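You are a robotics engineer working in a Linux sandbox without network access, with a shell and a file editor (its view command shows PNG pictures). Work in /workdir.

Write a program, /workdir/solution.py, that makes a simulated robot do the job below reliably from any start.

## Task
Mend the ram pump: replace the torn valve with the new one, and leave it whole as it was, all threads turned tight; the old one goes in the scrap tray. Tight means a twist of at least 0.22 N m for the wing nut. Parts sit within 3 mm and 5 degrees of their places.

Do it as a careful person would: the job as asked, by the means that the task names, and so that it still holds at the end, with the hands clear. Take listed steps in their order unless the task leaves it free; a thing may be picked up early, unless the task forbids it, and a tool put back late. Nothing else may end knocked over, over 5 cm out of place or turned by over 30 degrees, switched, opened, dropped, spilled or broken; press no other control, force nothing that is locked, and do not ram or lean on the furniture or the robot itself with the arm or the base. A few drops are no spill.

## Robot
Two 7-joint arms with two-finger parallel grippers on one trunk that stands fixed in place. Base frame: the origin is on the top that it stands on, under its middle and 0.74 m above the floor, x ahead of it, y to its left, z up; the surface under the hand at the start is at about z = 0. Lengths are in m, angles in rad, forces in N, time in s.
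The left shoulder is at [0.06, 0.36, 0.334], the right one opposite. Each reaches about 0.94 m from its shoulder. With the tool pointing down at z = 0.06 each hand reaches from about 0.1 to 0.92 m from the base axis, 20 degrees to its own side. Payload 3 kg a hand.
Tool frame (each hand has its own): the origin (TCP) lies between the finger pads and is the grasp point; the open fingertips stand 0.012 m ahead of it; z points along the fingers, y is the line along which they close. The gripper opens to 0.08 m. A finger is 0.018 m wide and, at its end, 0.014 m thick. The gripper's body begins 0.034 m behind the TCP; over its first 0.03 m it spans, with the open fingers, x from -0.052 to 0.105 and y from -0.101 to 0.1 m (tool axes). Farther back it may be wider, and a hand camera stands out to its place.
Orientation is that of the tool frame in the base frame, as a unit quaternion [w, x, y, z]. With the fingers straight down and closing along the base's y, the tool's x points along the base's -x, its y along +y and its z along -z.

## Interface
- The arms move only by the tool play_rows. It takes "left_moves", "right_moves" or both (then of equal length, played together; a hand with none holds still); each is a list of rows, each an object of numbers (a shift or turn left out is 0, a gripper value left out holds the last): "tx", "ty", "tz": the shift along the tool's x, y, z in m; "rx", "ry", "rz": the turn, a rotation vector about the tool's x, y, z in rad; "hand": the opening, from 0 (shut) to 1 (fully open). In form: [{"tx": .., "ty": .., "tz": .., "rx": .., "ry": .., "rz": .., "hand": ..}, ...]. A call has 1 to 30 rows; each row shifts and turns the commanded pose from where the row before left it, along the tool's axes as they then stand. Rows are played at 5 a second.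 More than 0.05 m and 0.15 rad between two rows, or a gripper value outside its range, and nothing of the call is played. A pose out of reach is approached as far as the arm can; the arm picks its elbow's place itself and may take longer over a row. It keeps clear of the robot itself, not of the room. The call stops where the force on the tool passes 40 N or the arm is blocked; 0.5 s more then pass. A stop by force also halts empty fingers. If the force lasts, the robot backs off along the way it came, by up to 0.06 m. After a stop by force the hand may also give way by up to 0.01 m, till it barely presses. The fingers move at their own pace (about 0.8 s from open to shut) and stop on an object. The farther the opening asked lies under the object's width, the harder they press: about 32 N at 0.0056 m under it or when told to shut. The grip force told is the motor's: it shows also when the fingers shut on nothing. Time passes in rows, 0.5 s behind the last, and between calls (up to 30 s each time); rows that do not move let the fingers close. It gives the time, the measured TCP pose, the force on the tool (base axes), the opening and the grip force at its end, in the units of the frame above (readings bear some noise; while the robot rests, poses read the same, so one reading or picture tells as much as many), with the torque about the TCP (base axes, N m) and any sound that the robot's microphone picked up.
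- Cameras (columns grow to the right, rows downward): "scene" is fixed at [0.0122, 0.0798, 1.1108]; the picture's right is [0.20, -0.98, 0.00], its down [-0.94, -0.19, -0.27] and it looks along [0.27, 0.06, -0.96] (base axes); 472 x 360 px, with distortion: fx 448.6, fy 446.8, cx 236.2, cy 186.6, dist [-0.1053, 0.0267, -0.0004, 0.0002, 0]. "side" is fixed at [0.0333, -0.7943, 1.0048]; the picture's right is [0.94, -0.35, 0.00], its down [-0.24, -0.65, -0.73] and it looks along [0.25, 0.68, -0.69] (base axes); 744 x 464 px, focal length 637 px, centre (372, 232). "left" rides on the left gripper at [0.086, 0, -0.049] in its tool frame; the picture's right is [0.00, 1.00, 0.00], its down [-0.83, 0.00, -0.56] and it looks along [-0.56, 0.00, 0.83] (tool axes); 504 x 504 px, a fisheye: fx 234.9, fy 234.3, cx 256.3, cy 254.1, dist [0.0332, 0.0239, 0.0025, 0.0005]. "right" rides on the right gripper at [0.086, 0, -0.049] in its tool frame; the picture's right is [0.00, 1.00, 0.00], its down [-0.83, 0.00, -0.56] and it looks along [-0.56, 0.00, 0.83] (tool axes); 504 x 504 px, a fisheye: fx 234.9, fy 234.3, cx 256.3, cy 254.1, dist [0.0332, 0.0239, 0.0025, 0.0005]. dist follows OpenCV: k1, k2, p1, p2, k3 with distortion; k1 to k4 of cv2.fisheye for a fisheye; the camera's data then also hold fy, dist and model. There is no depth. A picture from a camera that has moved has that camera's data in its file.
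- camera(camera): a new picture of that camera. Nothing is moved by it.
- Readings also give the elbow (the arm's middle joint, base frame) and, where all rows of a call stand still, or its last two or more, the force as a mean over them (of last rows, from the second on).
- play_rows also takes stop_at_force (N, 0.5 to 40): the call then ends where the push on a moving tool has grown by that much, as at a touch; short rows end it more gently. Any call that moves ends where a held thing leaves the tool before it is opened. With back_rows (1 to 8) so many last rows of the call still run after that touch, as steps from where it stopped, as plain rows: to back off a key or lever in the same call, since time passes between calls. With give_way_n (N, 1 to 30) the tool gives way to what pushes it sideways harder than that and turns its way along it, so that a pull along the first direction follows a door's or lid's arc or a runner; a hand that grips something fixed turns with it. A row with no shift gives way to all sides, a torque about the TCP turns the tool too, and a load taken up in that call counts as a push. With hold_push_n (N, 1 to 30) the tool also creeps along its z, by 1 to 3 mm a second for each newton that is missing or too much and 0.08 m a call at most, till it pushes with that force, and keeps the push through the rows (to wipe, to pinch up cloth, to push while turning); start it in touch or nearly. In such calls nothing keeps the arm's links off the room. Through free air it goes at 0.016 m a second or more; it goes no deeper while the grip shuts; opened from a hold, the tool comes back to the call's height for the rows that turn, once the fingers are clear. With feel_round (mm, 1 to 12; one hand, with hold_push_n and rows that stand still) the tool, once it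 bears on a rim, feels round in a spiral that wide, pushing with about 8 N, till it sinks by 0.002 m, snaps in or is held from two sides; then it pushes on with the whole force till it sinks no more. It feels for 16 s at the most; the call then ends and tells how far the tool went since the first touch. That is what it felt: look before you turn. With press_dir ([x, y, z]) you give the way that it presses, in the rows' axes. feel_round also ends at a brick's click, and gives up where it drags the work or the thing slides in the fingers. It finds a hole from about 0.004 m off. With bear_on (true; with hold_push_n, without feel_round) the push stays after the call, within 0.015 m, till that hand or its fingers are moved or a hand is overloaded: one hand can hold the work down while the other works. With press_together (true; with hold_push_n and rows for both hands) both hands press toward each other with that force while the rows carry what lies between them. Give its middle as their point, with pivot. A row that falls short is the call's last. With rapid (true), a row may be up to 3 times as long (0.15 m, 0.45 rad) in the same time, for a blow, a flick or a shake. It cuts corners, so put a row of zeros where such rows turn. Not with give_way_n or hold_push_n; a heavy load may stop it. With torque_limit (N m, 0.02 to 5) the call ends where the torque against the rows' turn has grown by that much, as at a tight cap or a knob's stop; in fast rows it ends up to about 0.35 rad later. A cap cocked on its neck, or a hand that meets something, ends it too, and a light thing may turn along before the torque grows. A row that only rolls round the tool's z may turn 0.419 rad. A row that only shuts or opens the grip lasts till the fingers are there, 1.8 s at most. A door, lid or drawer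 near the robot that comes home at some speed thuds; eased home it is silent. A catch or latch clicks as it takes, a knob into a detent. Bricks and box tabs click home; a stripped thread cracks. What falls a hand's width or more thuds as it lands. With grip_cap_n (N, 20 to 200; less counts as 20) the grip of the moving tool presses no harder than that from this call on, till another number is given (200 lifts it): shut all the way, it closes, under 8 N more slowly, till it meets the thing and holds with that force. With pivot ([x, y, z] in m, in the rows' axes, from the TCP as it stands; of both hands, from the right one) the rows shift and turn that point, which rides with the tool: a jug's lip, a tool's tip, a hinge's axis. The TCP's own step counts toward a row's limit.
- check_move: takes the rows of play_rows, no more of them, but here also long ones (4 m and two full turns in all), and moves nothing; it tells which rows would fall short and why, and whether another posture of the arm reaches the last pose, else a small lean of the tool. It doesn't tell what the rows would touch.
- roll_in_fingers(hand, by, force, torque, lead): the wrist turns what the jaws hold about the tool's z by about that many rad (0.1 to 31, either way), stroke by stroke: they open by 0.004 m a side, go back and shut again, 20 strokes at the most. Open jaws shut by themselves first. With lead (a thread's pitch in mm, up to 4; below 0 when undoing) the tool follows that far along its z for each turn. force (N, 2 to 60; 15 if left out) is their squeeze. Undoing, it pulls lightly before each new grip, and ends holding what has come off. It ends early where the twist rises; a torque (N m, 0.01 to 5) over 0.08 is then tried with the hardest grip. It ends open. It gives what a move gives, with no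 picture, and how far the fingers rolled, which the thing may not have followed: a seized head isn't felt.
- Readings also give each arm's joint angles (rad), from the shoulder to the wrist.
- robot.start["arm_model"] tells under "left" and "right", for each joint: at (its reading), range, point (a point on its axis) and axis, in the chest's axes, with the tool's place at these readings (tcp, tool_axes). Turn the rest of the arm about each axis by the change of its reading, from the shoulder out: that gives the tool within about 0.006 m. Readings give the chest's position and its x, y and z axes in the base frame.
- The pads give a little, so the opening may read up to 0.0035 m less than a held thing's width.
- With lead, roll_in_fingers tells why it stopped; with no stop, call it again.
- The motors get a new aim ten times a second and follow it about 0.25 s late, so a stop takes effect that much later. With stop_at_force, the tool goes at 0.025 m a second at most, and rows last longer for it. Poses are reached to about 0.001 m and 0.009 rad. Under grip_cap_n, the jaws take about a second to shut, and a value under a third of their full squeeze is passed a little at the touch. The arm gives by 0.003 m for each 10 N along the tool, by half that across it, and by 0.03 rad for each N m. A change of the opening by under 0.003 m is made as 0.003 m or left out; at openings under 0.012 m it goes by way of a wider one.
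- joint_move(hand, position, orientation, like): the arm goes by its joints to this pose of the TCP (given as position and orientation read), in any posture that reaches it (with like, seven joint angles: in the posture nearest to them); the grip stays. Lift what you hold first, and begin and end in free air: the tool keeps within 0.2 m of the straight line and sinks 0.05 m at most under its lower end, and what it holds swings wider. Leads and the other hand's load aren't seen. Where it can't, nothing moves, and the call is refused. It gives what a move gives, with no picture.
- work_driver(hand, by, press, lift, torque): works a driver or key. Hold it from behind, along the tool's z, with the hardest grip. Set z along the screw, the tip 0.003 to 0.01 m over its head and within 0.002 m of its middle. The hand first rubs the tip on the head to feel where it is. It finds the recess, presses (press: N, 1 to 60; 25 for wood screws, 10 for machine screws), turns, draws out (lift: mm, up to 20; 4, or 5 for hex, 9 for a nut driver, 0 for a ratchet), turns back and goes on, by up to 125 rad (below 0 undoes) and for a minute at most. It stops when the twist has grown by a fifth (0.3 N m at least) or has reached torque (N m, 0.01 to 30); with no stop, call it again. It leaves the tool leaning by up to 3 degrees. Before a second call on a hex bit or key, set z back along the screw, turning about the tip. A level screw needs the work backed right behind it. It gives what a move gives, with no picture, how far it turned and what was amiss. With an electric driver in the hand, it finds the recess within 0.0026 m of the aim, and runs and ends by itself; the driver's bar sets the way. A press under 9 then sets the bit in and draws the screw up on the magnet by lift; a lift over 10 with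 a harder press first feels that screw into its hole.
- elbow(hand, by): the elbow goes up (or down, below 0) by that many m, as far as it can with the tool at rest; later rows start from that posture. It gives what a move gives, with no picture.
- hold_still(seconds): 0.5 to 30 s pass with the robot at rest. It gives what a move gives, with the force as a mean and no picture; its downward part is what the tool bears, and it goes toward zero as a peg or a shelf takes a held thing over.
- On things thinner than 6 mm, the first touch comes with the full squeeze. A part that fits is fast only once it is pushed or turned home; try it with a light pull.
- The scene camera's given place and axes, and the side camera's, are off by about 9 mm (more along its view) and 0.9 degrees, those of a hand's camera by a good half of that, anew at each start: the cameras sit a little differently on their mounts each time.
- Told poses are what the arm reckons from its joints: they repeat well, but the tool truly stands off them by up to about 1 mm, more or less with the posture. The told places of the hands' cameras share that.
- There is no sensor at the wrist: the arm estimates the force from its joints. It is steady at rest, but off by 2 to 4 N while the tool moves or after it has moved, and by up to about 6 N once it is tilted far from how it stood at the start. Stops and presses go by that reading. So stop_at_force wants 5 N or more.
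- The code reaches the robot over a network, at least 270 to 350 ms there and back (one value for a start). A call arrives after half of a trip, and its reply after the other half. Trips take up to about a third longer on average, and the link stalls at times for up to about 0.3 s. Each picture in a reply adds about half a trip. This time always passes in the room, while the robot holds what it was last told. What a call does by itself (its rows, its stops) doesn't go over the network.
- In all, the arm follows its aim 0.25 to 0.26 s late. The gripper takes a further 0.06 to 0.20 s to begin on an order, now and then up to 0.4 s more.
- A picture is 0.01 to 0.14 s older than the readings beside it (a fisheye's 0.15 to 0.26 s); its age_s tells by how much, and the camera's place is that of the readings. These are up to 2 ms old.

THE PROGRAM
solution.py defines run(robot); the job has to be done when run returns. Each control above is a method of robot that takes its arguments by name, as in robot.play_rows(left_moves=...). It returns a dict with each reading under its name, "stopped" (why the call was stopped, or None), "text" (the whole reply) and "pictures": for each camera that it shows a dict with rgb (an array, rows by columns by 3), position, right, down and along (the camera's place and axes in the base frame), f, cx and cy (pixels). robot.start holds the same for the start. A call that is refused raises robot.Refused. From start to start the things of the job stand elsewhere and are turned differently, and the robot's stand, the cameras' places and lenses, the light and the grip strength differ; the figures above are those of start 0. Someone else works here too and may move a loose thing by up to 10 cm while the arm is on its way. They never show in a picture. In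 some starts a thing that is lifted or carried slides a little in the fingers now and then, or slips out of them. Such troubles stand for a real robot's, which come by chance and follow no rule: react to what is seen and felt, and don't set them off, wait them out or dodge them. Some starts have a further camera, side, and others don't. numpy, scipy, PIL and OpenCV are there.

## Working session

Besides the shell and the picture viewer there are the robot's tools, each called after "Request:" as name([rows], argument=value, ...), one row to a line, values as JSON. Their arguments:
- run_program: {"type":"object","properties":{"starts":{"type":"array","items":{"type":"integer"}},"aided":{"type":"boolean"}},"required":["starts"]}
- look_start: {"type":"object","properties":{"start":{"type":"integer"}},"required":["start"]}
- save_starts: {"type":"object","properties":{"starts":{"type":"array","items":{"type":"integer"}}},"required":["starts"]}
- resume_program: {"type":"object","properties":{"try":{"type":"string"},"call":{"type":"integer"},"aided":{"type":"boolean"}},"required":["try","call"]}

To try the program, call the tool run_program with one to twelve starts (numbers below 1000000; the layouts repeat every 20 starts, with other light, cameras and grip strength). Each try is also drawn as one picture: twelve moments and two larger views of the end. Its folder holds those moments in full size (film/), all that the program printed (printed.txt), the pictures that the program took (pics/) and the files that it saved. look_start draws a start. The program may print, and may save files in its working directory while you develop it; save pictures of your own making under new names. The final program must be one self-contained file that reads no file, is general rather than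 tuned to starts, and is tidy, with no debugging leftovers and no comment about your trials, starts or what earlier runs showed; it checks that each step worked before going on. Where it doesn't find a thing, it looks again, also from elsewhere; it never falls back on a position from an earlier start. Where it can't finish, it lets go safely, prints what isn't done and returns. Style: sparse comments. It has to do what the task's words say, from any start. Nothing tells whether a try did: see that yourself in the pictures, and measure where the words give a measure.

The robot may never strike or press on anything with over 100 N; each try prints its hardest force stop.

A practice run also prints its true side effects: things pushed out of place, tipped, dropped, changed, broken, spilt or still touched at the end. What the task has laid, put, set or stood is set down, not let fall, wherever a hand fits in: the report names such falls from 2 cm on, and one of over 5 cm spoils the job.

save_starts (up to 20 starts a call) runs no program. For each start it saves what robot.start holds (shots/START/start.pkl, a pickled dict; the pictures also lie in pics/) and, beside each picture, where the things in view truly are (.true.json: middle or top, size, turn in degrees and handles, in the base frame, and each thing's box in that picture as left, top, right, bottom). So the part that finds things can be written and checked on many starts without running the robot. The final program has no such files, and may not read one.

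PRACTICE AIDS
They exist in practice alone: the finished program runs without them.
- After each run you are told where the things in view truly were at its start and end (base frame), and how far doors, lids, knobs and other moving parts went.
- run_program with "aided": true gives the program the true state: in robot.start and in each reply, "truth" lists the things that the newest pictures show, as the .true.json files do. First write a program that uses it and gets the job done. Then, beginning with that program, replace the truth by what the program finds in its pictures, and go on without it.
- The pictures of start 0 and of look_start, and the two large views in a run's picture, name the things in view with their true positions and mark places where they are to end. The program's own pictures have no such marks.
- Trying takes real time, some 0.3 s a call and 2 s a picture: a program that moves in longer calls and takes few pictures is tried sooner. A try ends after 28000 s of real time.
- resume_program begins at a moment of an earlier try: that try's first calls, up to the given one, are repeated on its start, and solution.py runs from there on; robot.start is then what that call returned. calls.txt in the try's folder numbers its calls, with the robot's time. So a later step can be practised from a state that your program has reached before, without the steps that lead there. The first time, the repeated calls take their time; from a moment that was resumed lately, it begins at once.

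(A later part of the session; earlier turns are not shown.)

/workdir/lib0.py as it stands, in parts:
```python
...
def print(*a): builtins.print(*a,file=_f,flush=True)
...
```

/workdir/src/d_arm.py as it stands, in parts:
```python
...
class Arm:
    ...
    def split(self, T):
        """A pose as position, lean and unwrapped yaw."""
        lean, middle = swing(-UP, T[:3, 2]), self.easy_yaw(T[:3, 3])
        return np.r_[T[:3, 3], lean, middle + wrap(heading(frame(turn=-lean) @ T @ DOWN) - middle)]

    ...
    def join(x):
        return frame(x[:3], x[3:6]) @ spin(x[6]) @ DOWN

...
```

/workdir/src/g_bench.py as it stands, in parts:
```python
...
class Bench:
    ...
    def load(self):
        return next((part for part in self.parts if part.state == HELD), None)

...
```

Request:
run_program(starts=[340,341,342,343,344,345,346,347,348,349,350,351])

```text
start 340: the program ran to its end; ended at 1448 s after 1001 calls; force stops 0; side effects: none; picture: runs/059_start340/film.png
truly, at the start (base frame, m): new valve middle [0.263, 0.118, 0.011], turned -72.0 degrees; air dome middle [0.37, 0.12, 0.132], turned -90.0 degrees; yoke bar middle [0.37, 0.12, 0.187], turned -90.0 degrees; wing nut middle [0.37, 0.175, 0.202], turned -90.0 degrees; wing nut middle [0.37, 0.065, 0.202], turned -90.0 degrees; ram scrap top [0.316, -0.123, 0.004], turned -68.0 degrees; tin oiler middle [0.5, -0.08, 0.088], turned -86.0 degrees; leaflet middle [0.551, 0.42, 0.133], turned -79.0 degrees; scrap tray middle [0.316, -0.123, 0.014], turned -68.0 degrees
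truly, at the end (base frame, m): new valve middle [0.37, 0.12, 0.081], turned -19.0 degrees; air dome middle [0.37, 0.121, 0.132], turned -91.0 degrees; yoke bar middle [0.371, 0.12, 0.187], turned -90.0 degrees; wing nut middle [0.37, 0.175, 0.202], turned 75.0 degrees; wing nut middle [0.37, 0.065, 0.202], turned -137.0 degrees; torn valve middle [0.317, -0.122, 0.015], turned -69.0 degrees; ram scrap top [0.316, -0.123, 0.004], turned -68.0 degrees; tin oiler middle [0.5, -0.08, 0.088], turned -86.0 degrees; scrap tray middle [0.316, -0.123, 0.014], turned -68.0 degrees; leaflet middle [0.551, 0.42, 0.133], turned -79.0 degrees
The pump is mended.

start 341: the program ran to its end; ended at 1432 s after 962 calls; force stops 0; side effects: none; picture: runs/059_start341/film.png
truly, at the start (base frame, m): new valve middle [0.264, -0.103, 0.011], turned 59.0 degrees; air dome middle [0.37, 0.07, 0.132], turned -90.0 degrees; yoke bar middle [0.37, 0.07, 0.187], turned -90.0 degrees; wing nut middle [0.37, 0.125, 0.202], turned -90.0 degrees; wing nut middle [0.37, 0.015, 0.202], turned -90.0 degrees; ram scrap top [0.405, -0.276, 0.004], turned -103.0 degrees; tin oiler middle [0.5, -0.13, 0.088], turned -86.0 degrees; leaflet middle [0.611, 0.37, 0.133], turned -105.0 degrees
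truly, at the end (base frame, m): new valve middle [0.369, 0.071, 0.081], turned 39.0 degrees; air dome middle [0.371, 0.07, 0.132], turned -92.0 degrees; yoke bar middle [0.371, 0.071, 0.187], turned -90.0 degrees; wing nut middle [0.37, 0.125, 0.202], turned -127.0 degrees; wing nut middle [0.37, 0.015, 0.202], turned -121.0 degrees; torn valve middle [0.406, -0.278, 0.015], turned -115.0 degrees; ram scrap top [0.405, -0.276, 0.004], turned -103.0 degrees; tin oiler middle [0.5, -0.13, 0.088], turned -86.0 degrees
The pump is mended.

start 342: the program ran to its end; ended at 1440 s after 965 calls; force stops 0; side effects: none; picture: runs/059_start342/film.png
truly, at the start (base frame, m): new valve middle [0.217, -0.065, 0.011], turned 17.0 degrees; air dome middle [0.37, 0.07, 0.132], turned -90.0 degrees; yoke bar middle [0.37, 0.07, 0.187], turned -90.0 degrees; wing nut middle [0.37, 0.125, 0.202], turned -90.0 degrees; wing nut middle [0.37, 0.015, 0.202], turned -90.0 degrees; ram scrap top [0.359, -0.14, 0.004], turned 174.0 degrees; leaflet middle [0.653, 0.26, 0.133], turned -100.0 degrees; tin oiler middle [0.5, -0.13, 0.088], turned -86.0 degrees; scrap tray middle [0.359, -0.14, 0.014], turned 174.0 degrees
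truly, at the end (base frame, m): new valve middle [0.37, 0.07, 0.081], turned -33.0 degrees; air dome middle [0.37, 0.07, 0.132], turned -91.0 degrees; yoke bar middle [0.37, 0.07, 0.187], turned -90.0 degrees; wing nut middle [0.37, 0.125, 0.202], turned -138.0 degrees; wing nut middle [0.37, 0.015, 0.202], turned -108.0 degrees; torn valve middle [0.36, -0.14, 0.015], turned -99.0 degrees; ram scrap top [0.359, -0.14, 0.004], turned 174.0 degrees; tin oiler middle [0.5, -0.13, 0.088], turned -86.0 degrees; scrap tray middle [0.359, -0.14, 0.014], turned 174.0 degrees; leaflet middle [0.653, 0.26, 0.133], turned -100.0 degrees
The pump is mended.

start 343: the program ran to its end; ended at 1632 s after 1104 calls; force stops 0; side effects: none; picture: runs/059_start343/film.png
truly, at the start (base frame, m): new valve middle [0.142, 0.106, 0.011], turned 94.0 degrees; air dome middle [0.32, 0.17, 0.132], turned -90.0 degrees; yoke bar middle [0.32, 0.17, 0.187], turned -90.0 degrees; wing nut middle [0.32, 0.225, 0.202], turned -90.0 degrees; wing nut middle [0.32, 0.115, 0.202], turned -90.0 degrees; ram scrap top [0.26, -0.091, 0.004], turned -62.0 degrees; tin oiler middle [0.45, -0.03, 0.088], turned -86.0 degrees; leaflet middle [0.505, 0.364, 0.133], turned -86.0 degrees
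truly, at the end (base frame, m): new valve middle [0.32, 0.17, 0.081], turned 59.0 degrees; air dome middle [0.32, 0.171, 0.132], turned -91.0 degrees; yoke bar middle [0.32, 0.171, 0.187], turned -90.0 degrees; wing nut middle [0.32, 0.225, 0.202], turned -120.0 degrees; wing nut middle [0.32, 0.115, 0.202], turned -99.0 degrees; torn valve middle [0.258, -0.092, 0.015], turned -115.0 degrees; ram scrap top [0.26, -0.091, 0.004], turned -62.0 degrees; leaflet middle [0.505, 0.364, 0.133], turned -86.0 degrees; tin oiler middle [0.45, -0.03, 0.088], turned -86.0 degrees; scrap tray middle [0.26, -0.091, 0.014], turned -62.0 degrees
Trying again: the yoke is not where it should be
The pump is mended.

start 344: the program ran to its end; ended at 1469 s after 980 calls; force stops 0; side effects: none; picture: runs/059_start344/film.png
truly, at the start (base frame, m): new valve middle [0.206, 0.055, 0.011], turned -102.0 degrees; air dome middle [0.32, 0.07, 0.132], turned -90.0 degrees; yoke bar middle [0.32, 0.07, 0.187], turned -90.0 degrees; wing nut middle [0.32, 0.125, 0.202], turned -90.0 degrees; wing nut middle [0.32, 0.015, 0.202], turned -90.0 degrees; ram scrap top [0.116, -0.146, 0.004], turned -34.0 degrees; leaflet middle [0.607, 0.356, 0.133], turned -96.0 degrees; tin oiler middle [0.45, -0.13, 0.088], turned -86.0 degrees
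truly, at the end (base frame, m): new valve middle [0.32, 0.07, 0.081], turned -63.0 degrees; air dome middle [0.32, 0.07, 0.132], turned -91.0 degrees; yoke bar middle [0.321, 0.07, 0.187], turned -90.0 degrees; wing nut middle [0.32, 0.125, 0.202], turned -106.0 degrees; wing nut middle [0.32, 0.015, 0.202], turned 60.0 degrees; torn valve middle [0.116, -0.148, 0.015], turned -98.0 degrees; ram scrap top [0.116, -0.146, 0.004], turned -34.0 degrees; tin oiler middle [0.45, -0.13, 0.088], turned -86.0 degrees
The pump is mended.

start 345: the program ran to its end; ended at 1445 s after 1024 calls; force stops 0; side effects: none; picture: runs/059_start345/film.png
truly, at the start (base frame, m): new valve middle [0.215, -0.079, 0.011], turned -25.0 degrees; air dome middle [0.32, 0.02, 0.132], turned -90.0 degrees; yoke bar middle [0.32, 0.02, 0.187], turned -90.0 degrees; wing nut middle [0.32, 0.075, 0.202], turned -90.0 degrees; wing nut middle [0.32, -0.035, 0.202], turned -90.0 degrees; ram scrap top [0.249, -0.242, 0.004], turned -114.0 degrees; leaflet middle [0.623, 0.213, 0.133], turned -88.0 degrees
truly, at the end (base frame, m): new valve middle [0.32, 0.021, 0.081], turned 0.0 degrees; air dome middle [0.32, 0.02, 0.132], turned -122.0 degrees; yoke bar middle [0.32, 0.02, 0.187], turned -90.0 degrees; wing nut middle [0.32, 0.075, 0.202], turned -95.0 degrees; wing nut middle [0.32, -0.035, 0.202], turned -138.0 degrees; torn valve middle [0.249, -0.246, 0.015], turned -61.0 degrees; ram scrap top [0.249, -0.242, 0.004], turned -114.0 degrees; tin oiler middle [0.45, -0.18, 0.088], turned -86.0 degrees; scrap tray middle [0.249, -0.242, 0.014], turned -114.0 degrees; leaflet middle [0.623, 0.213, 0.133], turned -88.0 degrees
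Trying again: the air dome is not where it should be
The pump is mended.

start 346: the program ran to its end; ended at 1536 s after 1050 calls; force stops 0; side effects: none; picture: runs/059_start346/film.png
truly, at the start (base frame, m): new valve middle [0.285, -0.195, 0.011], turned -20.0 degrees; air dome middle [0.37, 0.12, 0.132], turned -90.0 degrees; yoke bar middle [0.37, 0.12, 0.187], turned -90.0 degrees; wing nut middle [0.37, 0.175, 0.202], turned -90.0 degrees; wing nut middle [0.37, 0.065, 0.202], turned -90.0 degrees; ram scrap top [0.431, -0.223, 0.004], turned -118.0 degrees; leaflet middle [0.641, 0.446, 0.133], turned -100.0 degrees; tin oiler middle [0.5, -0.08, 0.088], turned -86.0 degrees
truly, at the end (base frame, m): new valve middle [0.37, 0.119, 0.081], turned -40.0 degrees; air dome middle [0.37, 0.12, 0.132], turned -138.0 degrees; yoke bar middle [0.37, 0.121, 0.187], turned -90.0 degrees; wing nut middle [0.37, 0.175, 0.202], turned -114.0 degrees; wing nut middle [0.37, 0.065, 0.202], turned -123.0 degrees; torn valve middle [0.431, -0.224, 0.015], turned -37.0 degrees; ram scrap top [0.431, -0.223, 0.004], turned -118.0 degrees; tin oiler middle [0.5, -0.08, 0.088], turned -86.0 degrees
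Trying again: a move was stopped: stopped in row 11 (right hand): the held thing left the tool; the commanded pose is now the measured one
The pump is mended.

start 347: the program ran to its end; ended at 1870 s after 1290 calls; force stops 0; side effects: none; picture: runs/059_start347/film.png
truly, at the start (base frame, m): new valve middle [0.2, -0.044, 0.011], turned 165.0 degrees; air dome middle [0.27, 0.22, 0.132], turned -90.0 degrees; yoke bar middle [0.27, 0.22, 0.187], turned -90.0 degrees; wing nut middle [0.27, 0.275, 0.202], turned -90.0 degrees; wing nut middle [0.27, 0.165, 0.202], turned -90.0 degrees; ram scrap top [0.354, -0.147, 0.004], turned -68.0 degrees; leaflet middle [0.49, 0.451, 0.133], turned -104.0 degrees; tin oiler middle [0.4, 0.02, 0.088], turned -86.0 degrees
truly, at the end (base frame, m): new valve middle [0.27, 0.22, 0.081], turned 55.0 degrees; air dome middle [0.271, 0.22, 0.132], turned -91.0 degrees; yoke bar middle [0.271, 0.22, 0.187], turned -90.0 degrees; wing nut middle [0.27, 0.275, 0.202], turned -88.0 degrees; wing nut middle [0.27, 0.165, 0.202], turned -122.0 degrees; torn valve middle [0.354, -0.149, 0.015], turned -84.0 degrees; ram scrap top [0.354, -0.147, 0.004], turned -68.0 degrees; tin oiler middle [0.4, 0.02, 0.088], turned -86.0 degrees; leaflet middle [0.49, 0.451, 0.133], turned -104.0 degrees
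Trying again: a move was stopped: stopped in row 17 (right hand): the held thing left the tool; the commanded pose is now the measured one
Trying again: the fingers met something at the wing nut
Trying again: the fingers met something at the wing nut
Trying again: the fingers met something at the wing nut
The pump is mended.

start 348: the program ran to its end; ended at 1530 s after 1041 calls; force stops 0; side effects: none; picture: runs/059_start348/film.png
truly, at the start (base frame, m): new valve middle [0.241, 0.016, 0.011], turned -52.0 degrees; air dome middle [0.37, 0.12, 0.132], turned -90.0 degrees; yoke bar middle [0.37, 0.12, 0.187], turned -90.0 degrees; wing nut middle [0.37, 0.175, 0.202], turned -90.0 degrees; wing nut middle [0.37, 0.065, 0.202], turned -90.0 degrees; ram scrap top [0.127, -0.091, 0.004], turned -11.0 degrees; tin oiler middle [0.5, -0.08, 0.088], turned -86.0 degrees; leaflet middle [0.62, 0.287, 0.133], turned -99.0 degrees
truly, at the end (base frame, m): new valve middle [0.37, 0.119, 0.081], turned -46.0 degrees; air dome middle [0.37, 0.12, 0.132], turned -91.0 degrees; yoke bar middle [0.37, 0.12, 0.187], turned -90.0 degrees; wing nut middle [0.37, 0.175, 0.202], turned -95.0 degrees; wing nut middle [0.37, 0.065, 0.202], turned -139.0 degrees; torn valve middle [0.127, -0.091, 0.015], turned 66.0 degrees; ram scrap top [0.127, -0.091, 0.004], turned -11.0 degrees; tin oiler middle [0.5, -0.08, 0.088], turned -86.0 degrees; leaflet middle [0.62, 0.287, 0.133], turned -99.0 degrees
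The pump is mended.

start 349: the program ran to its end; ended at 1900 s after 1361 calls; force stops 0; side effects: none; picture: runs/059_start349/film.png
truly, at the start (base frame, m): new valve middle [0.401, -0.044, 0.011], turned -125.0 degrees; air dome middle [0.27, 0.07, 0.132], turned -90.0 degrees; yoke bar middle [0.27, 0.07, 0.187], turned -90.0 degrees; wing nut middle [0.27, 0.125, 0.202], turned -90.0 degrees; wing nut middle [0.27, 0.015, 0.202], turned -90.0 degrees; ram scrap top [0.2, -0.259, 0.004], turned -121.0 degrees; leaflet middle [0.454, 0.436, 0.133], turned -93.0 degrees
truly, at the end (base frame, m): new valve middle [0.269, 0.07, 0.081], turned -104.0 degrees; air dome middle [0.27, 0.07, 0.132], turned -127.0 degrees; yoke bar middle [0.27, 0.069, 0.187], turned -90.0 degrees; wing nut middle [0.27, 0.125, 0.202], turned -103.0 degrees; wing nut middle [0.27, 0.015, 0.202], turned -122.0 degrees; torn valve middle [0.212, -0.242, 0.015], turned -84.0 degrees; ram scrap top [0.2, -0.259, 0.004], turned -121.0 degrees; tin oiler middle [0.4, -0.13, 0.088], turned -86.0 degrees
Trying again: a move was stopped: stopped in row 17 (right hand): the held thing left the tool; the commanded pose is now the measured one
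Trying again: a move was stopped: stopped in row 1 (right hand): the held thing left the tool; the commanded pose is now the measured one
Trying again: the yoke is not where it should be
The pump is mended.

start 350: the program ran to its end; ended at 1524 s after 1033 calls; force stops 0; side effects: none; picture: runs/059_start350/film.png
truly, at the start (base frame, m): new valve middle [0.107, 0.118, 0.011], turned -169.0 degrees; air dome middle [0.27, 0.12, 0.132], turned -90.0 degrees; yoke bar middle [0.27, 0.12, 0.187], turned -90.0 degrees; wing nut middle [0.27, 0.175, 0.202], turned -90.0 degrees; wing nut middle [0.27, 0.065, 0.202], turned -90.0 degrees; ram scrap top [0.262, -0.15, 0.004], turned -61.0 degrees; leaflet middle [0.472, 0.393, 0.133], turned -78.0 degrees; tin oiler middle [0.4, -0.08, 0.088], turned -86.0 degrees
truly, at the end (base frame, m): new valve middle [0.27, 0.12, 0.081], turned 21.0 degrees; air dome middle [0.27, 0.12, 0.132], turned -90.0 degrees; yoke bar middle [0.27, 0.12, 0.187], turned -90.0 degrees; wing nut middle [0.27, 0.175, 0.202], turned -108.0 degrees; wing nut middle [0.27, 0.065, 0.202], turned -112.0 degrees; torn valve middle [0.263, -0.152, 0.015], turned -24.0 degrees; ram scrap top [0.262, -0.15, 0.004], turned -61.0 degrees; tin oiler middle [0.4, -0.08, 0.088], turned -86.0 degrees; leaflet middle [0.472, 0.393, 0.133], turned -78.0 degrees; scrap tray middle [0.262, -0.15, 0.014], turned -61.0 degrees
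The pump is mended.

start 351: the program ran to its end; ended at 1633 s after 1119 calls; force stops 0; side effects: none; picture: runs/059_start351/film.png
truly, at the start (base frame, m): new valve middle [0.474, 0.162, 0.011], turned 88.0 degrees; air dome middle [0.37, 0.17, 0.132], turned -90.0 degrees; yoke bar middle [0.37, 0.17, 0.187], turned -90.0 degrees; wing nut middle [0.37, 0.225, 0.202], turned -90.0 degrees; wing nut middle [0.37, 0.115, 0.202], turned -90.0 degrees; ram scrap top [0.118, 0.106, 0.004], turned 74.0 degrees; tin oiler middle [0.5, -0.03, 0.088], turned -86.0 degrees; leaflet middle [0.597, 0.481, 0.133], turned -96.0 degrees
truly, at the end (base frame, m): new valve middle [0.37, 0.169, 0.081], turned 159.0 degrees; air dome middle [0.37, 0.17, 0.132], turned -150.0 degrees; yoke bar middle [0.37, 0.17, 0.187], turned -90.0 degrees; wing nut middle [0.37, 0.225, 0.202], turned -124.0 degrees; wing nut middle [0.37, 0.115, 0.202], turned 67.0 degrees; torn valve middle [0.119, 0.104, 0.015], turned 45.0 degrees; ram scrap top [0.118, 0.106, 0.004], turned 74.0 degrees; tin oiler middle [0.5, -0.03, 0.088], turned -86.0 degrees; scrap tray middle [0.118, 0.106, 0.014], turned 74.0 degrees
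Trying again: a move was stopped: stopped in row 6 (right hand): the held thing left the tool; the commanded pose is now the measured one
Trying again: the wing nut is not where it should be
The pump is mended.
```

View /workdir/runs/059_start351/film.png

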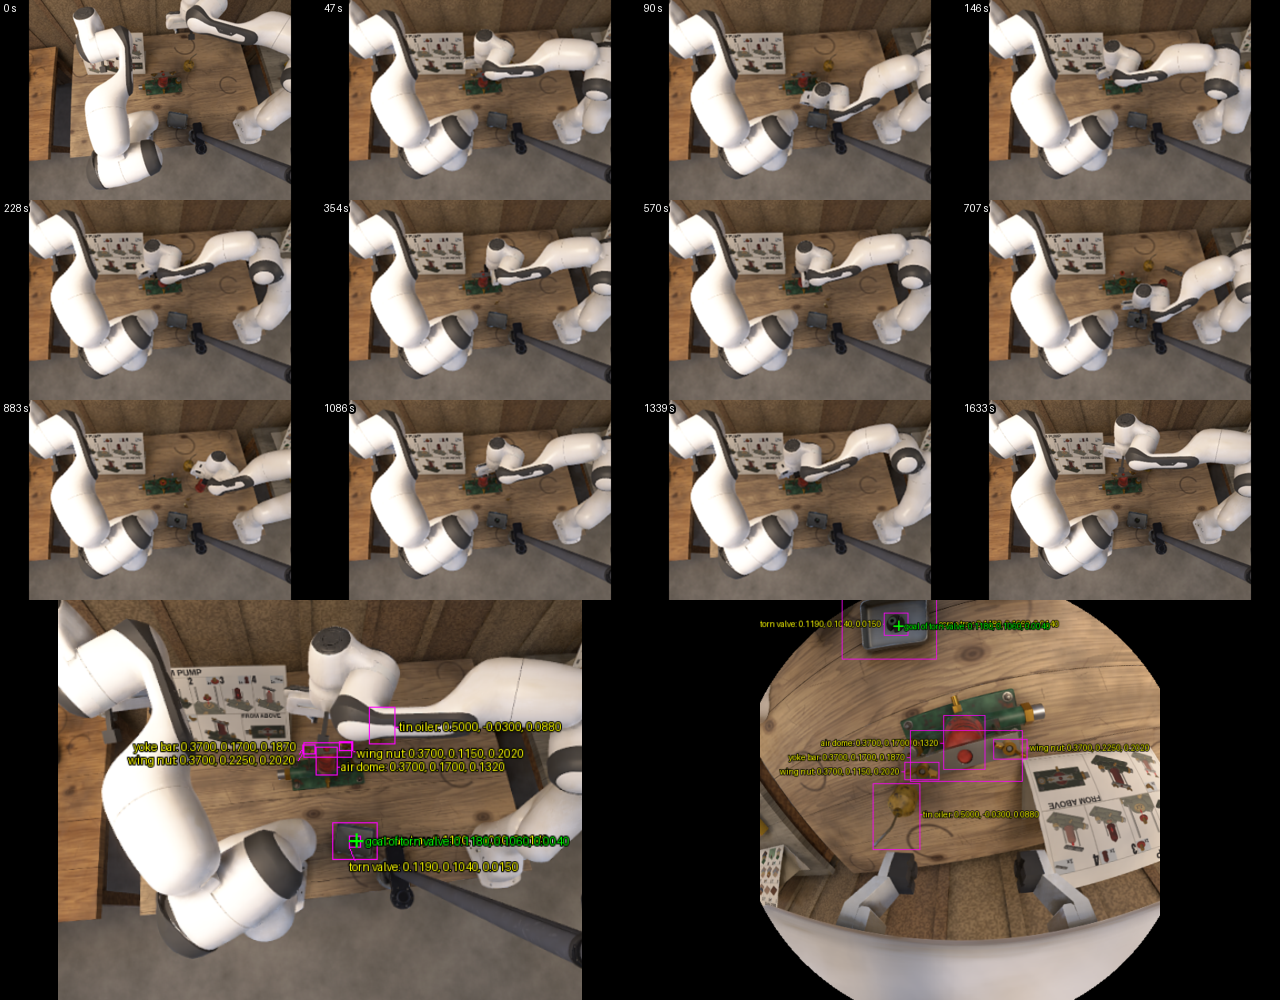

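```bash
cd /workdir; ls runs/059_start347 runs/059_start347/film; ls runs/059_start347/pics | wc -l; df -h /workdir | tail -1; head -5 runs/059_start347/calls.txt
```

```text
runs/059_start347:
calls.txt
film
film.png
pics
printed.txt
solution.py

runs/059_start347/film:
00_0s.png
01_45s.png
02_107s.png
03_171s.png
04_275s.png
05_429s.png
06_655s.png
07_806s.png
08_994s.png
09_1226s.png
10_1593s.png
11_1870s.png
378
/dev/vda        252G   13G   69G  16% /
1 1.9 s play_rows
2 2.2 s check_move
3 3.3 s play_rows
4 5.7 s play_rows
5 6.7 s play_rows
```

Request:
run_program(starts=[352,353,354,355,356,357,358,359,366,367,373,369])

```text
start 352: the program ran to its end; ended at 1799 s after 1176 calls; force stops 2, the hardest at 40 N; side effects: none; picture: runs/060_start352/film.png
truly, at the start (base frame, m): new valve middle [0.363, -0.119, 0.011], turned -154.0 degrees; air dome middle [0.32, 0.07, 0.132], turned -90.0 degrees; yoke bar middle [0.32, 0.07, 0.187], turned -90.0 degrees; wing nut middle [0.32, 0.125, 0.202], turned -90.0 degrees; wing nut middle [0.32, 0.015, 0.202], turned -90.0 degrees; ram scrap top [0.176, 0.053, 0.004], turned 3.0 degrees; leaflet middle [0.5, 0.339, 0.133], turned -86.0 degrees; tin oiler middle [0.45, -0.13, 0.088], turned -86.0 degrees
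truly, at the end (base frame, m): new valve middle [0.32, 0.07, 0.081], turned -77.0 degrees; air dome middle [0.32, 0.07, 0.132], turned -91.0 degrees; yoke bar middle [0.32, 0.07, 0.187], turned -90.0 degrees; wing nut middle [0.32, 0.125, 0.202], turned -104.0 degrees; wing nut middle [0.32, 0.015, 0.202], turned -136.0 degrees; torn valve middle [0.177, 0.051, 0.015], turned 5.0 degrees; ram scrap top [0.176, 0.053, 0.004], turned 3.0 degrees; scrap tray middle [0.176, 0.053, 0.014], turned 3.0 degrees; tin oiler middle [0.45, -0.13, 0.088], turned -86.0 degrees; leaflet middle [0.5, 0.339, 0.133], turned -86.0 degrees
Trying again: the air dome has slid in the fingers
Trying again: the wing nut has slid in the fingers
The pump is mended.

start 353: the program ran to its end; ended at 1434 s after 1013 calls; force stops 0; side effects: none; picture: runs/060_start353/film.png
truly, at the start (base frame, m): new valve middle [0.132, -0.074, 0.011], turned 72.0 degrees; air dome middle [0.27, 0.12, 0.132], turned -90.0 degrees; yoke bar middle [0.27, 0.12, 0.187], turned -90.0 degrees; wing nut middle [0.27, 0.175, 0.202], turned -90.0 degrees; wing nut middle [0.27, 0.065, 0.202], turned -90.0 degrees; ram scrap top [0.307, -0.225, 0.004], turned -97.0 degrees; tin oiler middle [0.4, -0.08, 0.088], turned -86.0 degrees
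truly, at the end (base frame, m): new valve middle [0.27, 0.12, 0.081], turned 8.0 degrees; air dome middle [0.269, 0.12, 0.132], turned -91.0 degrees; yoke bar middle [0.27, 0.119, 0.187], turned -90.0 degrees; wing nut middle [0.27, 0.175, 0.202], turned -109.0 degrees; wing nut middle [0.27, 0.065, 0.202], turned -105.0 degrees; torn valve middle [0.308, -0.225, 0.015], turned -114.0 degrees; ram scrap top [0.307, -0.225, 0.004], turned -97.0 degrees; tin oiler middle [0.4, -0.08, 0.088], turned -86.0 degrees; leaflet middle [0.482, 0.517, 0.133], turned -106.0 degrees
The pump is mended.

start 354: the program ran to its end; ended at 1462 s after 1028 calls; force stops 0; side effects: none; picture: runs/060_start354/film.png
truly, at the start (base frame, m): new valve middle [0.338, -0.036, 0.011], turned -54.0 degrees; air dome middle [0.32, 0.17, 0.132], turned -90.0 degrees; yoke bar middle [0.32, 0.17, 0.187], turned -90.0 degrees; wing nut middle [0.32, 0.225, 0.202], turned -90.0 degrees; wing nut middle [0.32, 0.115, 0.202], turned -90.0 degrees; ram scrap top [0.422, -0.184, 0.004], turned -63.0 degrees; leaflet middle [0.536, 0.391, 0.133], turned -101.0 degrees; tin oiler middle [0.45, -0.03, 0.088], turned -86.0 degrees
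truly, at the end (base frame, m): new valve middle [0.32, 0.169, 0.081], turned -49.0 degrees; air dome middle [0.32, 0.171, 0.132], turned -91.0 degrees; yoke bar middle [0.321, 0.171, 0.187], turned -90.0 degrees; wing nut middle [0.32, 0.225, 0.202], turned -100.0 degrees; wing nut middle [0.32, 0.115, 0.202], turned -133.0 degrees; torn valve middle [0.411, -0.161, 0.015], turned -54.0 degrees; ram scrap top [0.422, -0.184, 0.004], turned -63.0 degrees; tin oiler middle [0.45, -0.03, 0.088], turned -86.0 degrees; leaflet middle [0.536, 0.391, 0.133], turned -101.0 degrees
The pump is mended.

start 355: the program ran to its end; ended at 1388 s after 998 calls; force stops 0; side effects: none; picture: runs/060_start355/film.png
truly, at the start (base frame, m): new valve middle [0.308, -0.048, 0.011], turned 90.0 degrees; air dome middle [0.37, 0.17, 0.132], turned -90.0 degrees; yoke bar middle [0.37, 0.17, 0.187], turned -90.0 degrees; wing nut middle [0.37, 0.225, 0.202], turned -90.0 degrees; wing nut middle [0.37, 0.115, 0.202], turned -90.0 degrees; ram scrap top [0.446, -0.199, 0.004], turned -95.0 degrees; tin oiler middle [0.5, -0.03, 0.088], turned -86.0 degrees; leaflet middle [0.582, 0.53, 0.133], turned -93.0 degrees
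truly, at the end (base frame, m): new valve middle [0.37, 0.169, 0.081], turned 55.0 degrees; air dome middle [0.37, 0.17, 0.132], turned -91.0 degrees; yoke bar middle [0.371, 0.17, 0.187], turned -90.0 degrees; wing nut middle [0.37, 0.225, 0.202], turned -106.0 degrees; wing nut middle [0.37, 0.115, 0.202], turned -127.0 degrees; torn valve middle [0.446, -0.2, 0.015], turned -114.0 degrees; ram scrap top [0.446, -0.199, 0.004], turned -95.0 degrees; tin oiler middle [0.5, -0.03, 0.088], turned -86.0 degrees
The pump is mended.

start 356: the program ran to its end; ended at 1430 s after 1000 calls; force stops 0; side effects: none; picture: runs/060_start356/film.png
truly, at the start (base frame, m): new valve middle [0.256, -0.068, 0.011], turned 100.0 degrees; air dome middle [0.37, 0.12, 0.132], turned -90.0 degrees; yoke bar middle [0.37, 0.12, 0.187], turned -90.0 degrees; wing nut middle [0.37, 0.175, 0.202], turned -90.0 degrees; wing nut middle [0.37, 0.065, 0.202], turned -90.0 degrees; ram scrap top [0.491, -0.227, 0.004], turned -80.0 degrees; tin oiler middle [0.5, -0.08, 0.088], turned -86.0 degrees; scrap tray middle [0.491, -0.227, 0.014], turned -80.0 degrees
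truly, at the end (base frame, m): new valve middle [0.37, 0.119, 0.081], turned 68.0 degrees; air dome middle [0.369, 0.12, 0.132], turned -90.0 degrees; yoke bar middle [0.37, 0.12, 0.187], turned -90.0 degrees; wing nut middle [0.37, 0.175, 0.202], turned -110.0 degrees; wing nut middle [0.37, 0.065, 0.202], turned -123.0 degrees; torn valve middle [0.492, -0.227, 0.015], turned -112.0 degrees; ram scrap top [0.491, -0.227, 0.004], turned -80.0 degrees; tin oiler middle [0.5, -0.08, 0.088], turned -86.0 degrees
The pump is mended.

start 357: the program ran to its end; ended at 1337 s after 966 calls; force stops 0; side effects: none; picture: runs/060_start357/film.png
truly, at the start (base frame, m): new valve middle [0.146, 0.092, 0.011], turned 77.0 degrees; air dome middle [0.32, 0.17, 0.132], turned -90.0 degrees; yoke bar middle [0.32, 0.17, 0.187], turned -90.0 degrees; wing nut middle [0.32, 0.225, 0.202], turned -90.0 degrees; wing nut middle [0.32, 0.115, 0.202], turned -90.0 degrees; ram scrap top [0.37, -0.208, 0.004], turned -75.0 degrees; tin oiler middle [0.45, -0.03, 0.088], turned -86.0 degrees
truly, at the end (base frame, m): new valve middle [0.32, 0.17, 0.081], turned -19.0 degrees; air dome middle [0.32, 0.169, 0.132], turned -90.0 degrees; yoke bar middle [0.319, 0.17, 0.187], turned -90.0 degrees; wing nut middle [0.32, 0.225, 0.202], turned -111.0 degrees; wing nut middle [0.32, 0.115, 0.202], turned -105.0 degrees; torn valve middle [0.371, -0.206, 0.015], turned -84.0 degrees; ram scrap top [0.37, -0.208, 0.004], turned -75.0 degrees; tin oiler middle [0.45, -0.03, 0.088], turned -86.0 degrees
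The pump is mended.

start 358: the program ran to its end; ended at 1426 s after 998 calls; force stops 0; side effects: none; picture: runs/060_start358/film.png
truly, at the start (base frame, m): new valve middle [0.164, 0.152, 0.011], turned 171.0 degrees; air dome middle [0.32, 0.17, 0.132], turned -90.0 degrees; yoke bar middle [0.32, 0.17, 0.187], turned -90.0 degrees; wing nut middle [0.32, 0.225, 0.202], turned -90.0 degrees; wing nut middle [0.32, 0.115, 0.202], turned -90.0 degrees; ram scrap top [0.303, -0.187, 0.004], turned -83.0 degrees; leaflet middle [0.554, 0.346, 0.133], turned -70.0 degrees; tin oiler middle [0.45, -0.03, 0.088], turned -86.0 degrees
truly, at the end (base frame, m): new valve middle [0.32, 0.169, 0.081], turned 73.0 degrees; air dome middle [0.32, 0.17, 0.132], turned -91.0 degrees; yoke bar middle [0.32, 0.171, 0.187], turned -90.0 degrees; wing nut middle [0.32, 0.225, 0.203], turned -83.0 degrees; wing nut middle [0.32, 0.115, 0.202], turned -140.0 degrees; torn valve middle [0.304, -0.186, 0.015], turned -99.0 degrees; ram scrap top [0.303, -0.187, 0.004], turned -83.0 degrees; leaflet middle [0.554, 0.346, 0.133], turned -70.0 degrees; tin oiler middle [0.45, -0.03, 0.088], turned -86.0 degrees
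The pump is mended.

start 359: the program ran to its end; ended at 1830 s after 1324 calls; force stops 0; side effects: none; picture: runs/060_start359/film.png
truly, at the start (base frame, m): new valve middle [0.21, 0.112, 0.011], turned -129.0 degrees; air dome middle [0.32, 0.12, 0.132], turned -90.0 degrees; yoke bar middle [0.32, 0.12, 0.187], turned -90.0 degrees; wing nut middle [0.32, 0.175, 0.202], turned -90.0 degrees; wing nut middle [0.32, 0.065, 0.202], turned -90.0 degrees; ram scrap top [0.288, -0.176, 0.004], turned -61.0 degrees; leaflet middle [0.573, 0.35, 0.133], turned -80.0 degrees; tin oiler middle [0.45, -0.08, 0.088], turned -86.0 degrees
truly, at the end (base frame, m): new valve middle [0.319, 0.12, 0.081], turned -79.0 degrees; air dome middle [0.32, 0.12, 0.132], turned -90.0 degrees; yoke bar middle [0.32, 0.121, 0.187], turned -90.0 degrees; wing nut middle [0.32, 0.175, 0.202], turned -120.0 degrees; wing nut middle [0.32, 0.065, 0.202], turned -119.0 degrees; torn valve middle [0.289, -0.177, 0.015], turned -78.0 degrees; ram scrap top [0.288, -0.176, 0.004], turned -61.0 degrees; tin oiler middle [0.45, -0.08, 0.088], turned -86.0 degrees; leaflet middle [0.573, 0.35, 0.133], turned -80.0 degrees
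Trying again: a move was stopped: stopped in row 4 (right hand): the held thing left the tool; the commanded pose is now the measured one
Trying again: the new valve is not where it should be
Trying again: a move was stopped: stopped in row 6 (right hand): the held thing left the tool; the commanded pose is now the measured one
Trying again: a move was stopped: stopped in row 4 (right hand): the held thing left the tool; the commanded pose is now the measured one
The pump is mended.

start 366: the program ran to its end; ended at 1522 s after 1072 calls; force stops 0; side effects: none; picture: runs/060_start366/film.png
truly, at the start (base frame, m): new valve middle [0.285, -0.195, 0.011], turned -20.0 degrees; air dome middle [0.37, 0.12, 0.132], turned -90.0 degrees; yoke bar middle [0.37, 0.12, 0.187], turned -90.0 degrees; wing nut middle [0.37, 0.175, 0.202], turned -90.0 degrees; wing nut middle [0.37, 0.065, 0.202], turned -90.0 degrees; ram scrap top [0.431, -0.223, 0.004], turned -118.0 degrees; leaflet middle [0.641, 0.446, 0.133], turned -100.0 degrees
truly, at the end (base frame, m): new valve middle [0.37, 0.12, 0.081], turned -70.0 degrees; air dome middle [0.371, 0.12, 0.132], turned -91.0 degrees; yoke bar middle [0.371, 0.121, 0.187], turned -90.0 degrees; wing nut middle [0.37, 0.175, 0.202], turned -118.0 degrees; wing nut middle [0.37, 0.065, 0.202], turned -124.0 degrees; torn valve middle [0.431, -0.223, 0.015], turned -39.0 degrees; ram scrap top [0.431, -0.223, 0.004], turned -118.0 degrees; tin oiler middle [0.5, -0.08, 0.088], turned -86.0 degrees
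Trying again: the arm fell short of its way
Trying again: the wing nut is not where it should be
The pump is mended.

start 367: the program ran to its end; ended at 1739 s after 1224 calls; force stops 0; side effects: none; picture: runs/060_start367/film.png
truly, at the start (base frame, m): new valve middle [0.2, -0.044, 0.011], turned 165.0 degrees; air dome middle [0.27, 0.22, 0.132], turned -90.0 degrees; yoke bar middle [0.27, 0.22, 0.187], turned -90.0 degrees; wing nut middle [0.27, 0.275, 0.202], turned -90.0 degrees; wing nut middle [0.27, 0.165, 0.202], turned -90.0 degrees; ram scrap top [0.354, -0.147, 0.004], turned -68.0 degrees; tin oiler middle [0.4, 0.02, 0.088], turned -86.0 degrees; leaflet middle [0.49, 0.451, 0.133], turned -104.0 degrees
truly, at the end (base frame, m): new valve middle [0.27, 0.22, 0.081], turned 115.0 degrees; air dome middle [0.27, 0.22, 0.132], turned -90.0 degrees; yoke bar middle [0.271, 0.22, 0.187], turned 90.0 degrees; wing nut middle [0.27, 0.275, 0.202], turned -94.0 degrees; wing nut middle [0.27, 0.165, 0.202], turned -118.0 degrees; torn valve middle [0.354, -0.151, 0.015], turned -75.0 degrees; ram scrap top [0.356, -0.15, 0.004], turned -67.0 degrees; tin oiler middle [0.404, 0.018, 0.088], turned -85.0 degrees; leaflet middle [0.49, 0.451, 0.133], turned -104.0 degrees
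Trying again: the yoke is not where it should be
Trying again: a move was stopped: stopped in row 4 (right hand): the held thing left the tool; the commanded pose is now the measured one
Trying again: a move was stopped: stopped in row 1 (right hand): the held thing left the tool; the commanded pose is now the measured one
The pump is mended.

start 373: the program ran to its end; ended at 1443 s after 1018 calls; force stops 0; side effects: none; picture: runs/060_start373/film.png
truly, at the start (base frame, m): new valve middle [0.132, -0.074, 0.011], turned 72.0 degrees; air dome middle [0.27, 0.12, 0.132], turned -90.0 degrees; yoke bar middle [0.27, 0.12, 0.187], turned -90.0 degrees; wing nut middle [0.27, 0.175, 0.202], turned -90.0 degrees; wing nut middle [0.27, 0.065, 0.202], turned -90.0 degrees; ram scrap top [0.307, -0.225, 0.004], turned -97.0 degrees; leaflet middle [0.482, 0.517, 0.133], turned -106.0 degrees
truly, at the end (base frame, m): new valve middle [0.27, 0.121, 0.081], turned 10.0 degrees; air dome middle [0.27, 0.121, 0.132], turned -91.0 degrees; yoke bar middle [0.27, 0.12, 0.187], turned -90.0 degrees; wing nut middle [0.27, 0.175, 0.202], turned -113.0 degrees; wing nut middle [0.27, 0.065, 0.202], turned -104.0 degrees; torn valve middle [0.306, -0.226, 0.015], turned -114.0 degrees; ram scrap top [0.307, -0.225, 0.004], turned -97.0 degrees; tin oiler middle [0.4, -0.08, 0.088], turned -86.0 degrees; leaflet middle [0.482, 0.517, 0.133], turned -106.0 degrees
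The pump is mended.

start 369: the program ran to its end; ended at 1474 s after 1044 calls; force stops 0; side effects: none; picture: runs/060_start369/film.png
truly, at the start (base frame, m): new valve middle [0.401, -0.044, 0.011], turned -125.0 degrees; air dome middle [0.27, 0.07, 0.132], turned -90.0 degrees; yoke bar middle [0.27, 0.07, 0.187], turned -90.0 degrees; wing nut middle [0.27, 0.125, 0.202], turned -90.0 degrees; wing nut middle [0.27, 0.015, 0.202], turned -90.0 degrees; ram scrap top [0.2, -0.259, 0.004], turned -121.0 degrees
truly, at the end (base frame, m): new valve middle [0.271, 0.07, 0.081], turned 120.0 degrees; air dome middle [0.27, 0.07, 0.132], turned -139.0 degrees; yoke bar middle [0.271, 0.07, 0.187], turned -90.0 degrees; wing nut middle [0.27, 0.125, 0.202], turned -105.0 degrees; wing nut middle [0.27, 0.015, 0.202], turned -114.0 degrees; torn valve middle [0.213, -0.241, 0.015], turned -69.0 degrees; ram scrap top [0.2, -0.259, 0.004], turned -121.0 degrees; tin oiler middle [0.4, -0.13, 0.088], turned -86.0 degrees
Trying again: a move was stopped: stopped in row 8 (right hand): the held thing left the tool; the commanded pose is now the measured one
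Trying again: a move was stopped: stopped in row 6 (right hand): the held thing left the tool; the commanded pose is now the measured one
The pump is mended.
```

```bash
cd /workdir && python3 - <<'E'
import json,glob,numpy as np
R='runs/060_start352'
calls=[l.split() for l in open(R+'/calls.txt')]
calls=[(int(c[0]),float(c[1]),c[3]) for c in calls]
pics=sorted(p for p in glob.glob(R+'/pics/*_right.json') if '/000' not in p)
cams=[c for c in calls if c[2]=='camera']
print(len(pics),len(cams), pics[:2])
last=None;out=[]
for p,c in zip(pics,cams):
    d=json.load(open(p)); 
    Rm=np.array([d[k] for k in('right','down','along')]).T@np.array([[0,1,0],[-0.8271,0,-0.562],[-0.562,0,0.8271]])
    t=np.array(d['position'])-Rm@[0.0861,0,-0.0489]
    if last is None or np.linalg.norm(t-last)>0.02: out.append('%d@%d(%d %d %d)'%(c[0],c[1],*(t*1e3)))
    last=t
print(' '.join(out))
E
```

```text
159 159 ['runs/060_start352/pics/007_right.json', 'runs/060_start352/pics/011_right.json']
6@9(320 -219 419) 9@14(279 80 420) 12@21(398 120 420) 15@25(420 -199 419) 19@32(308 65 378) 23@36(308 66 270) 35@54(308 66 380) 39@63(364 -114 175) 43@68(362 -114 212) 48@75(362 -114 175) 52@80(363 -114 198) 57@88(181 52 139) 66@100(179 53 167) 70@105(180 53 139) 76@117(319 123 251) 90@138(319 124 210) 130@198(320 13 251) 138@211(319 15 207) 146@223(319 125 251) 154@236(318 125 207) 163@251(319 15 252) 172@265(319 14 207) 184@282(319 123 252) 193@296(319 123 207) 200@306(319 14 251) 208@321(320 124 207) 214@331(319 14 206) 219@339(320 124 251) 229@356(319 123 206) 232@359(319 14 252) 241@372(320 124 207) 249@384(320 14 207) 257@397(319 124 252) 266@411(319 124 207) 275@425(319 14 252) 286@442(320 14 206) 296@457(319 123 251) 304@470(319 124 206) 315@487(320 68 270) 349@543(319 125 207) 450@704(210 -60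 44) 454@710(210 -59 65) 458@715(319 13 252) 462@721(319 14 207) 551@856(434 -420 45) 560@871(434 -419 65) 568@883(319 69 228) 571@887(584 -419 43) 579@900(584 -419 66) 586@911(319 69 180) 593@918(390 -269 122) 596@921(389 -269 148) 606@936(319 69 126) 615@949(176 51 91) 622@958(176 51 62) 638@979(180 51 121) 662@1020(341 -106 117) 670@1031(353 -114 65) 673@1034(363 -119 46) 682@1049(525 -330 51) 692@1067(524 -343 68) 695@1071(525 -330 119) 703@1087(525 -330 65) 709@1096(525 -330 44) 716@1103(319 69 126) 719@1106(320 70 89) 728@1121(320 70 128) 738@1139(389 -269 192) 742@1144(388 -270 136) 757@1168(320 69 180) 767@1184(319 70 209) 778@1201(310 -153 121) 788@1216(310 -154 142) 797@1229(313 -151 192) 805@1242(313 -150 138) 813@1255(312 -152 117) 824@1272(319 70 180) 843@1301(318 68 202) 851@1312(584 -420 113) 854@1316(585 -419 58) 863@1330(585 -419 38) 870@1345(319 69 228) 877@1353(320 69 195) 884@1365(319 69 235) 893@1379(435 -420 115) 901@1392(434 -419 59) 918@1419(319 14 230) 931@1437(319 13 255) 939@1449(451 -419 57) 948@1463(459 -419 77) 958@1480(450 -419 114) 969@1496(448 -418 60) 978@1510(449 -419 39) 986@1528(320 14 228) 1104@1700(209 -60 115) 1111@1709(210 -60 59) 1121@1724(210 -60 39) 1128@1732(319 124 229)
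```

```bash
cd /workdir && grep -h "40 N\|passed\|too hard\|force on the tool pass" runs/*/log.txt | sed 's/^ *[0-9]* *[0-9]* *//' | cut -c1-170 | grep -v TROUBLE | tail -25
```

```text
. {'hold_push_n': 8, 'feel_round': 3} z111.4 F [-2.3, -1.4, 4.0] Mz 0.13 w 0.0136 the right tool went since the first touch: [-0.0007, 0.0005, 0.0004] | stopped in row 5 
. {'hold_push_n': 8, 'feel_round': 3} z109.7 F [1.2, -0.3, 0.5] Mz 0.12 w 0.0136 the right tool went since the first touch: [-0.0003, -0.0001, -0.0018] | stopped in row 5
. {'hold_push_n': 8, 'feel_round': 3} z111.0 F [0.5, -1.4, 4.2] Mz -0.04 w 0.0136 the right tool went since the first touch: [0.0, -0.0008, -0.0001] | stopped in row 5 (r
. {'hold_push_n': 8, 'feel_round': 3} z111.1 F [1.7, -0.6, 0.0] Mz 0.03 w 0.0136 the right tool went since the first touch: [0.0007, 0.0033, 0.0] | stopped in row 5 (righ
. {'hold_push_n': 8, 'feel_round': 3} z111.4 F [0.3, -1.6, 1.6] Mz 0.1 w 0.0136 stopped in row 3 (right hand): the force on the tool passed its limit at 40 N (the reading
. {'hold_push_n': 8, 'feel_round': 3} z111.3 F [-0.5, -0.7, 1.0] Mz 0.15 w 0.0136 the right tool went since the first touch: [-0.0001, 0.0008, -0.0001] | stopped in row 5
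. {'hold_push_n': 8, 'feel_round': 3} z111.5 F [1.0, -1.0, -0.3] Mz 0.12 w 0.0144 stopped in row 3 (right hand): the force on the tool passed its limit at 40 N (the readi
. {'hold_push_n': 8, 'feel_round': 3} z111.3 F [1.4, -0.9, 1.5] Mz 0.08 w 0.0144 the right tool went since the first touch: [-0.0007, 0.0002, 0.0002] | stopped in row 4 (
. {'hold_push_n': 8, 'feel_round': 3} z111.3 F [1.6, 0.2, 0.1] Mz 0.02 w 0.0132 the right tool went since the first touch: [0.0007, -0.0004, 0.0] | stopped in row 5 (righ
. {} z28.1 F [0.8, 0.1, 0.2] Mz -0.01 w 0.0136 stopped in row 11 (right hand): the force on the tool passed its limit at 40 N (the readings are from after the stop)
. {} z275.6 F [-0.1, 0.0, 5.0] Mz -0.09 w 0.0502 stopped in row 1 (right hand): the force on the tool passed its limit at 42 N (the readings are from after the stop)
. {} z275.3 F [0.3, 1.3, 5.2] Mz -0.12 w 0.0507 stopped in row 1 (right hand): the force on the tool passed its limit at 41 N (the readings are from after the stop)
. {} z93.3 F [1.8, -1.8, -0.9] Mz -0.14 w 0.0798 stopped in row 1 (right hand): the force on the tool passed its limit at 40 N (the readings are from after the stop)
. {'hold_push_n': 7, 'press_dir': [np.float64(-0.257642048155989), np.float64(-0.002274171834101571), np.float64(0.9662377570579904)]} z24.1 F [-0.9, 0.0, 1.3] Mz -0.13 w
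. {} z278.3 F [-0.7, -0.9, 0.4] Mz -0.2 w 0.0799 stopped in row 5 (right hand): the force on the tool passed its limit at 40 N (the readings are from after the stop)
. {} z349.0 F [0.0, -1.4, 0.5] Mz -0.01 w 0.0799 stopped in row 3 (right hand): the force on the tool passed its limit at 40 N (the readings are from after the stop)
. {} z280.1 F [0.5, -1.2, 1.3] Mz -0.27 w 0.0799 stopped in row 5 (right hand): the force on the tool passed its limit at 40 N (the readings are from after the stop)
!! UNWIND [ 129   35 -168  177   38  135  106] stopped (right hand): the force on the tool passed its limit at 46 N (the readings are from after the stop); the commanded 
. {} z22.6 F [-0.1, 0.4, 1.0] Mz 0.06 w 0.0101 head pan, tilt: [-0.539, 1.201] | stopped in row 1 (right hand): the force on the tool passed its limit at 40 N (the readin
. {} z163.0 F [-0.7, -0.9, -0.7] Mz 0.04 w 0.0741 head pan, tilt: [-0.539, 1.201] | stopped in row 1 (right hand): the force on the tool passed its limit at 40 N (the rea
. {'stop_at_force': 6} z92.1 F [-1.5, 1.0, -3.0] Mz 0.13 w 0.0569 stopped in row 7 (right hand): the force on the tool passed its limit at 40 N (the readings are from aft
. {'hold_push_n': 7, 'press_dir': [np.float64(-0.4980703286895145), np.float64(-0.006624020780613832), np.float64(0.867111336581305)]} z73.0 F [0.2, 1.4, -0.2] Mz -0.1 w 
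. {'hold_push_n': 7, 'press_dir': [np.float64(-0.2552045064903258), np.float64(-9.796718099436275e-05), np.float64(0.966887092823904)]} z74.6 F [-1.7, 0.8, 4.7] Mz 0.01 w
. {} z92.5 F [-0.6, -1.0, -0.5] Mz -0.06 w 0.08 stopped in row 1 (right hand): the force on the tool passed its limit at 40 N (the readings are from after the stop)
. {} z228.3 F [0.3, 2.9, -0.3] Mz 0.12 w 0.0801 stopped in row 16 (right hand): the force on the tool passed its limit at 40 N (the readings are from after the stop)
```

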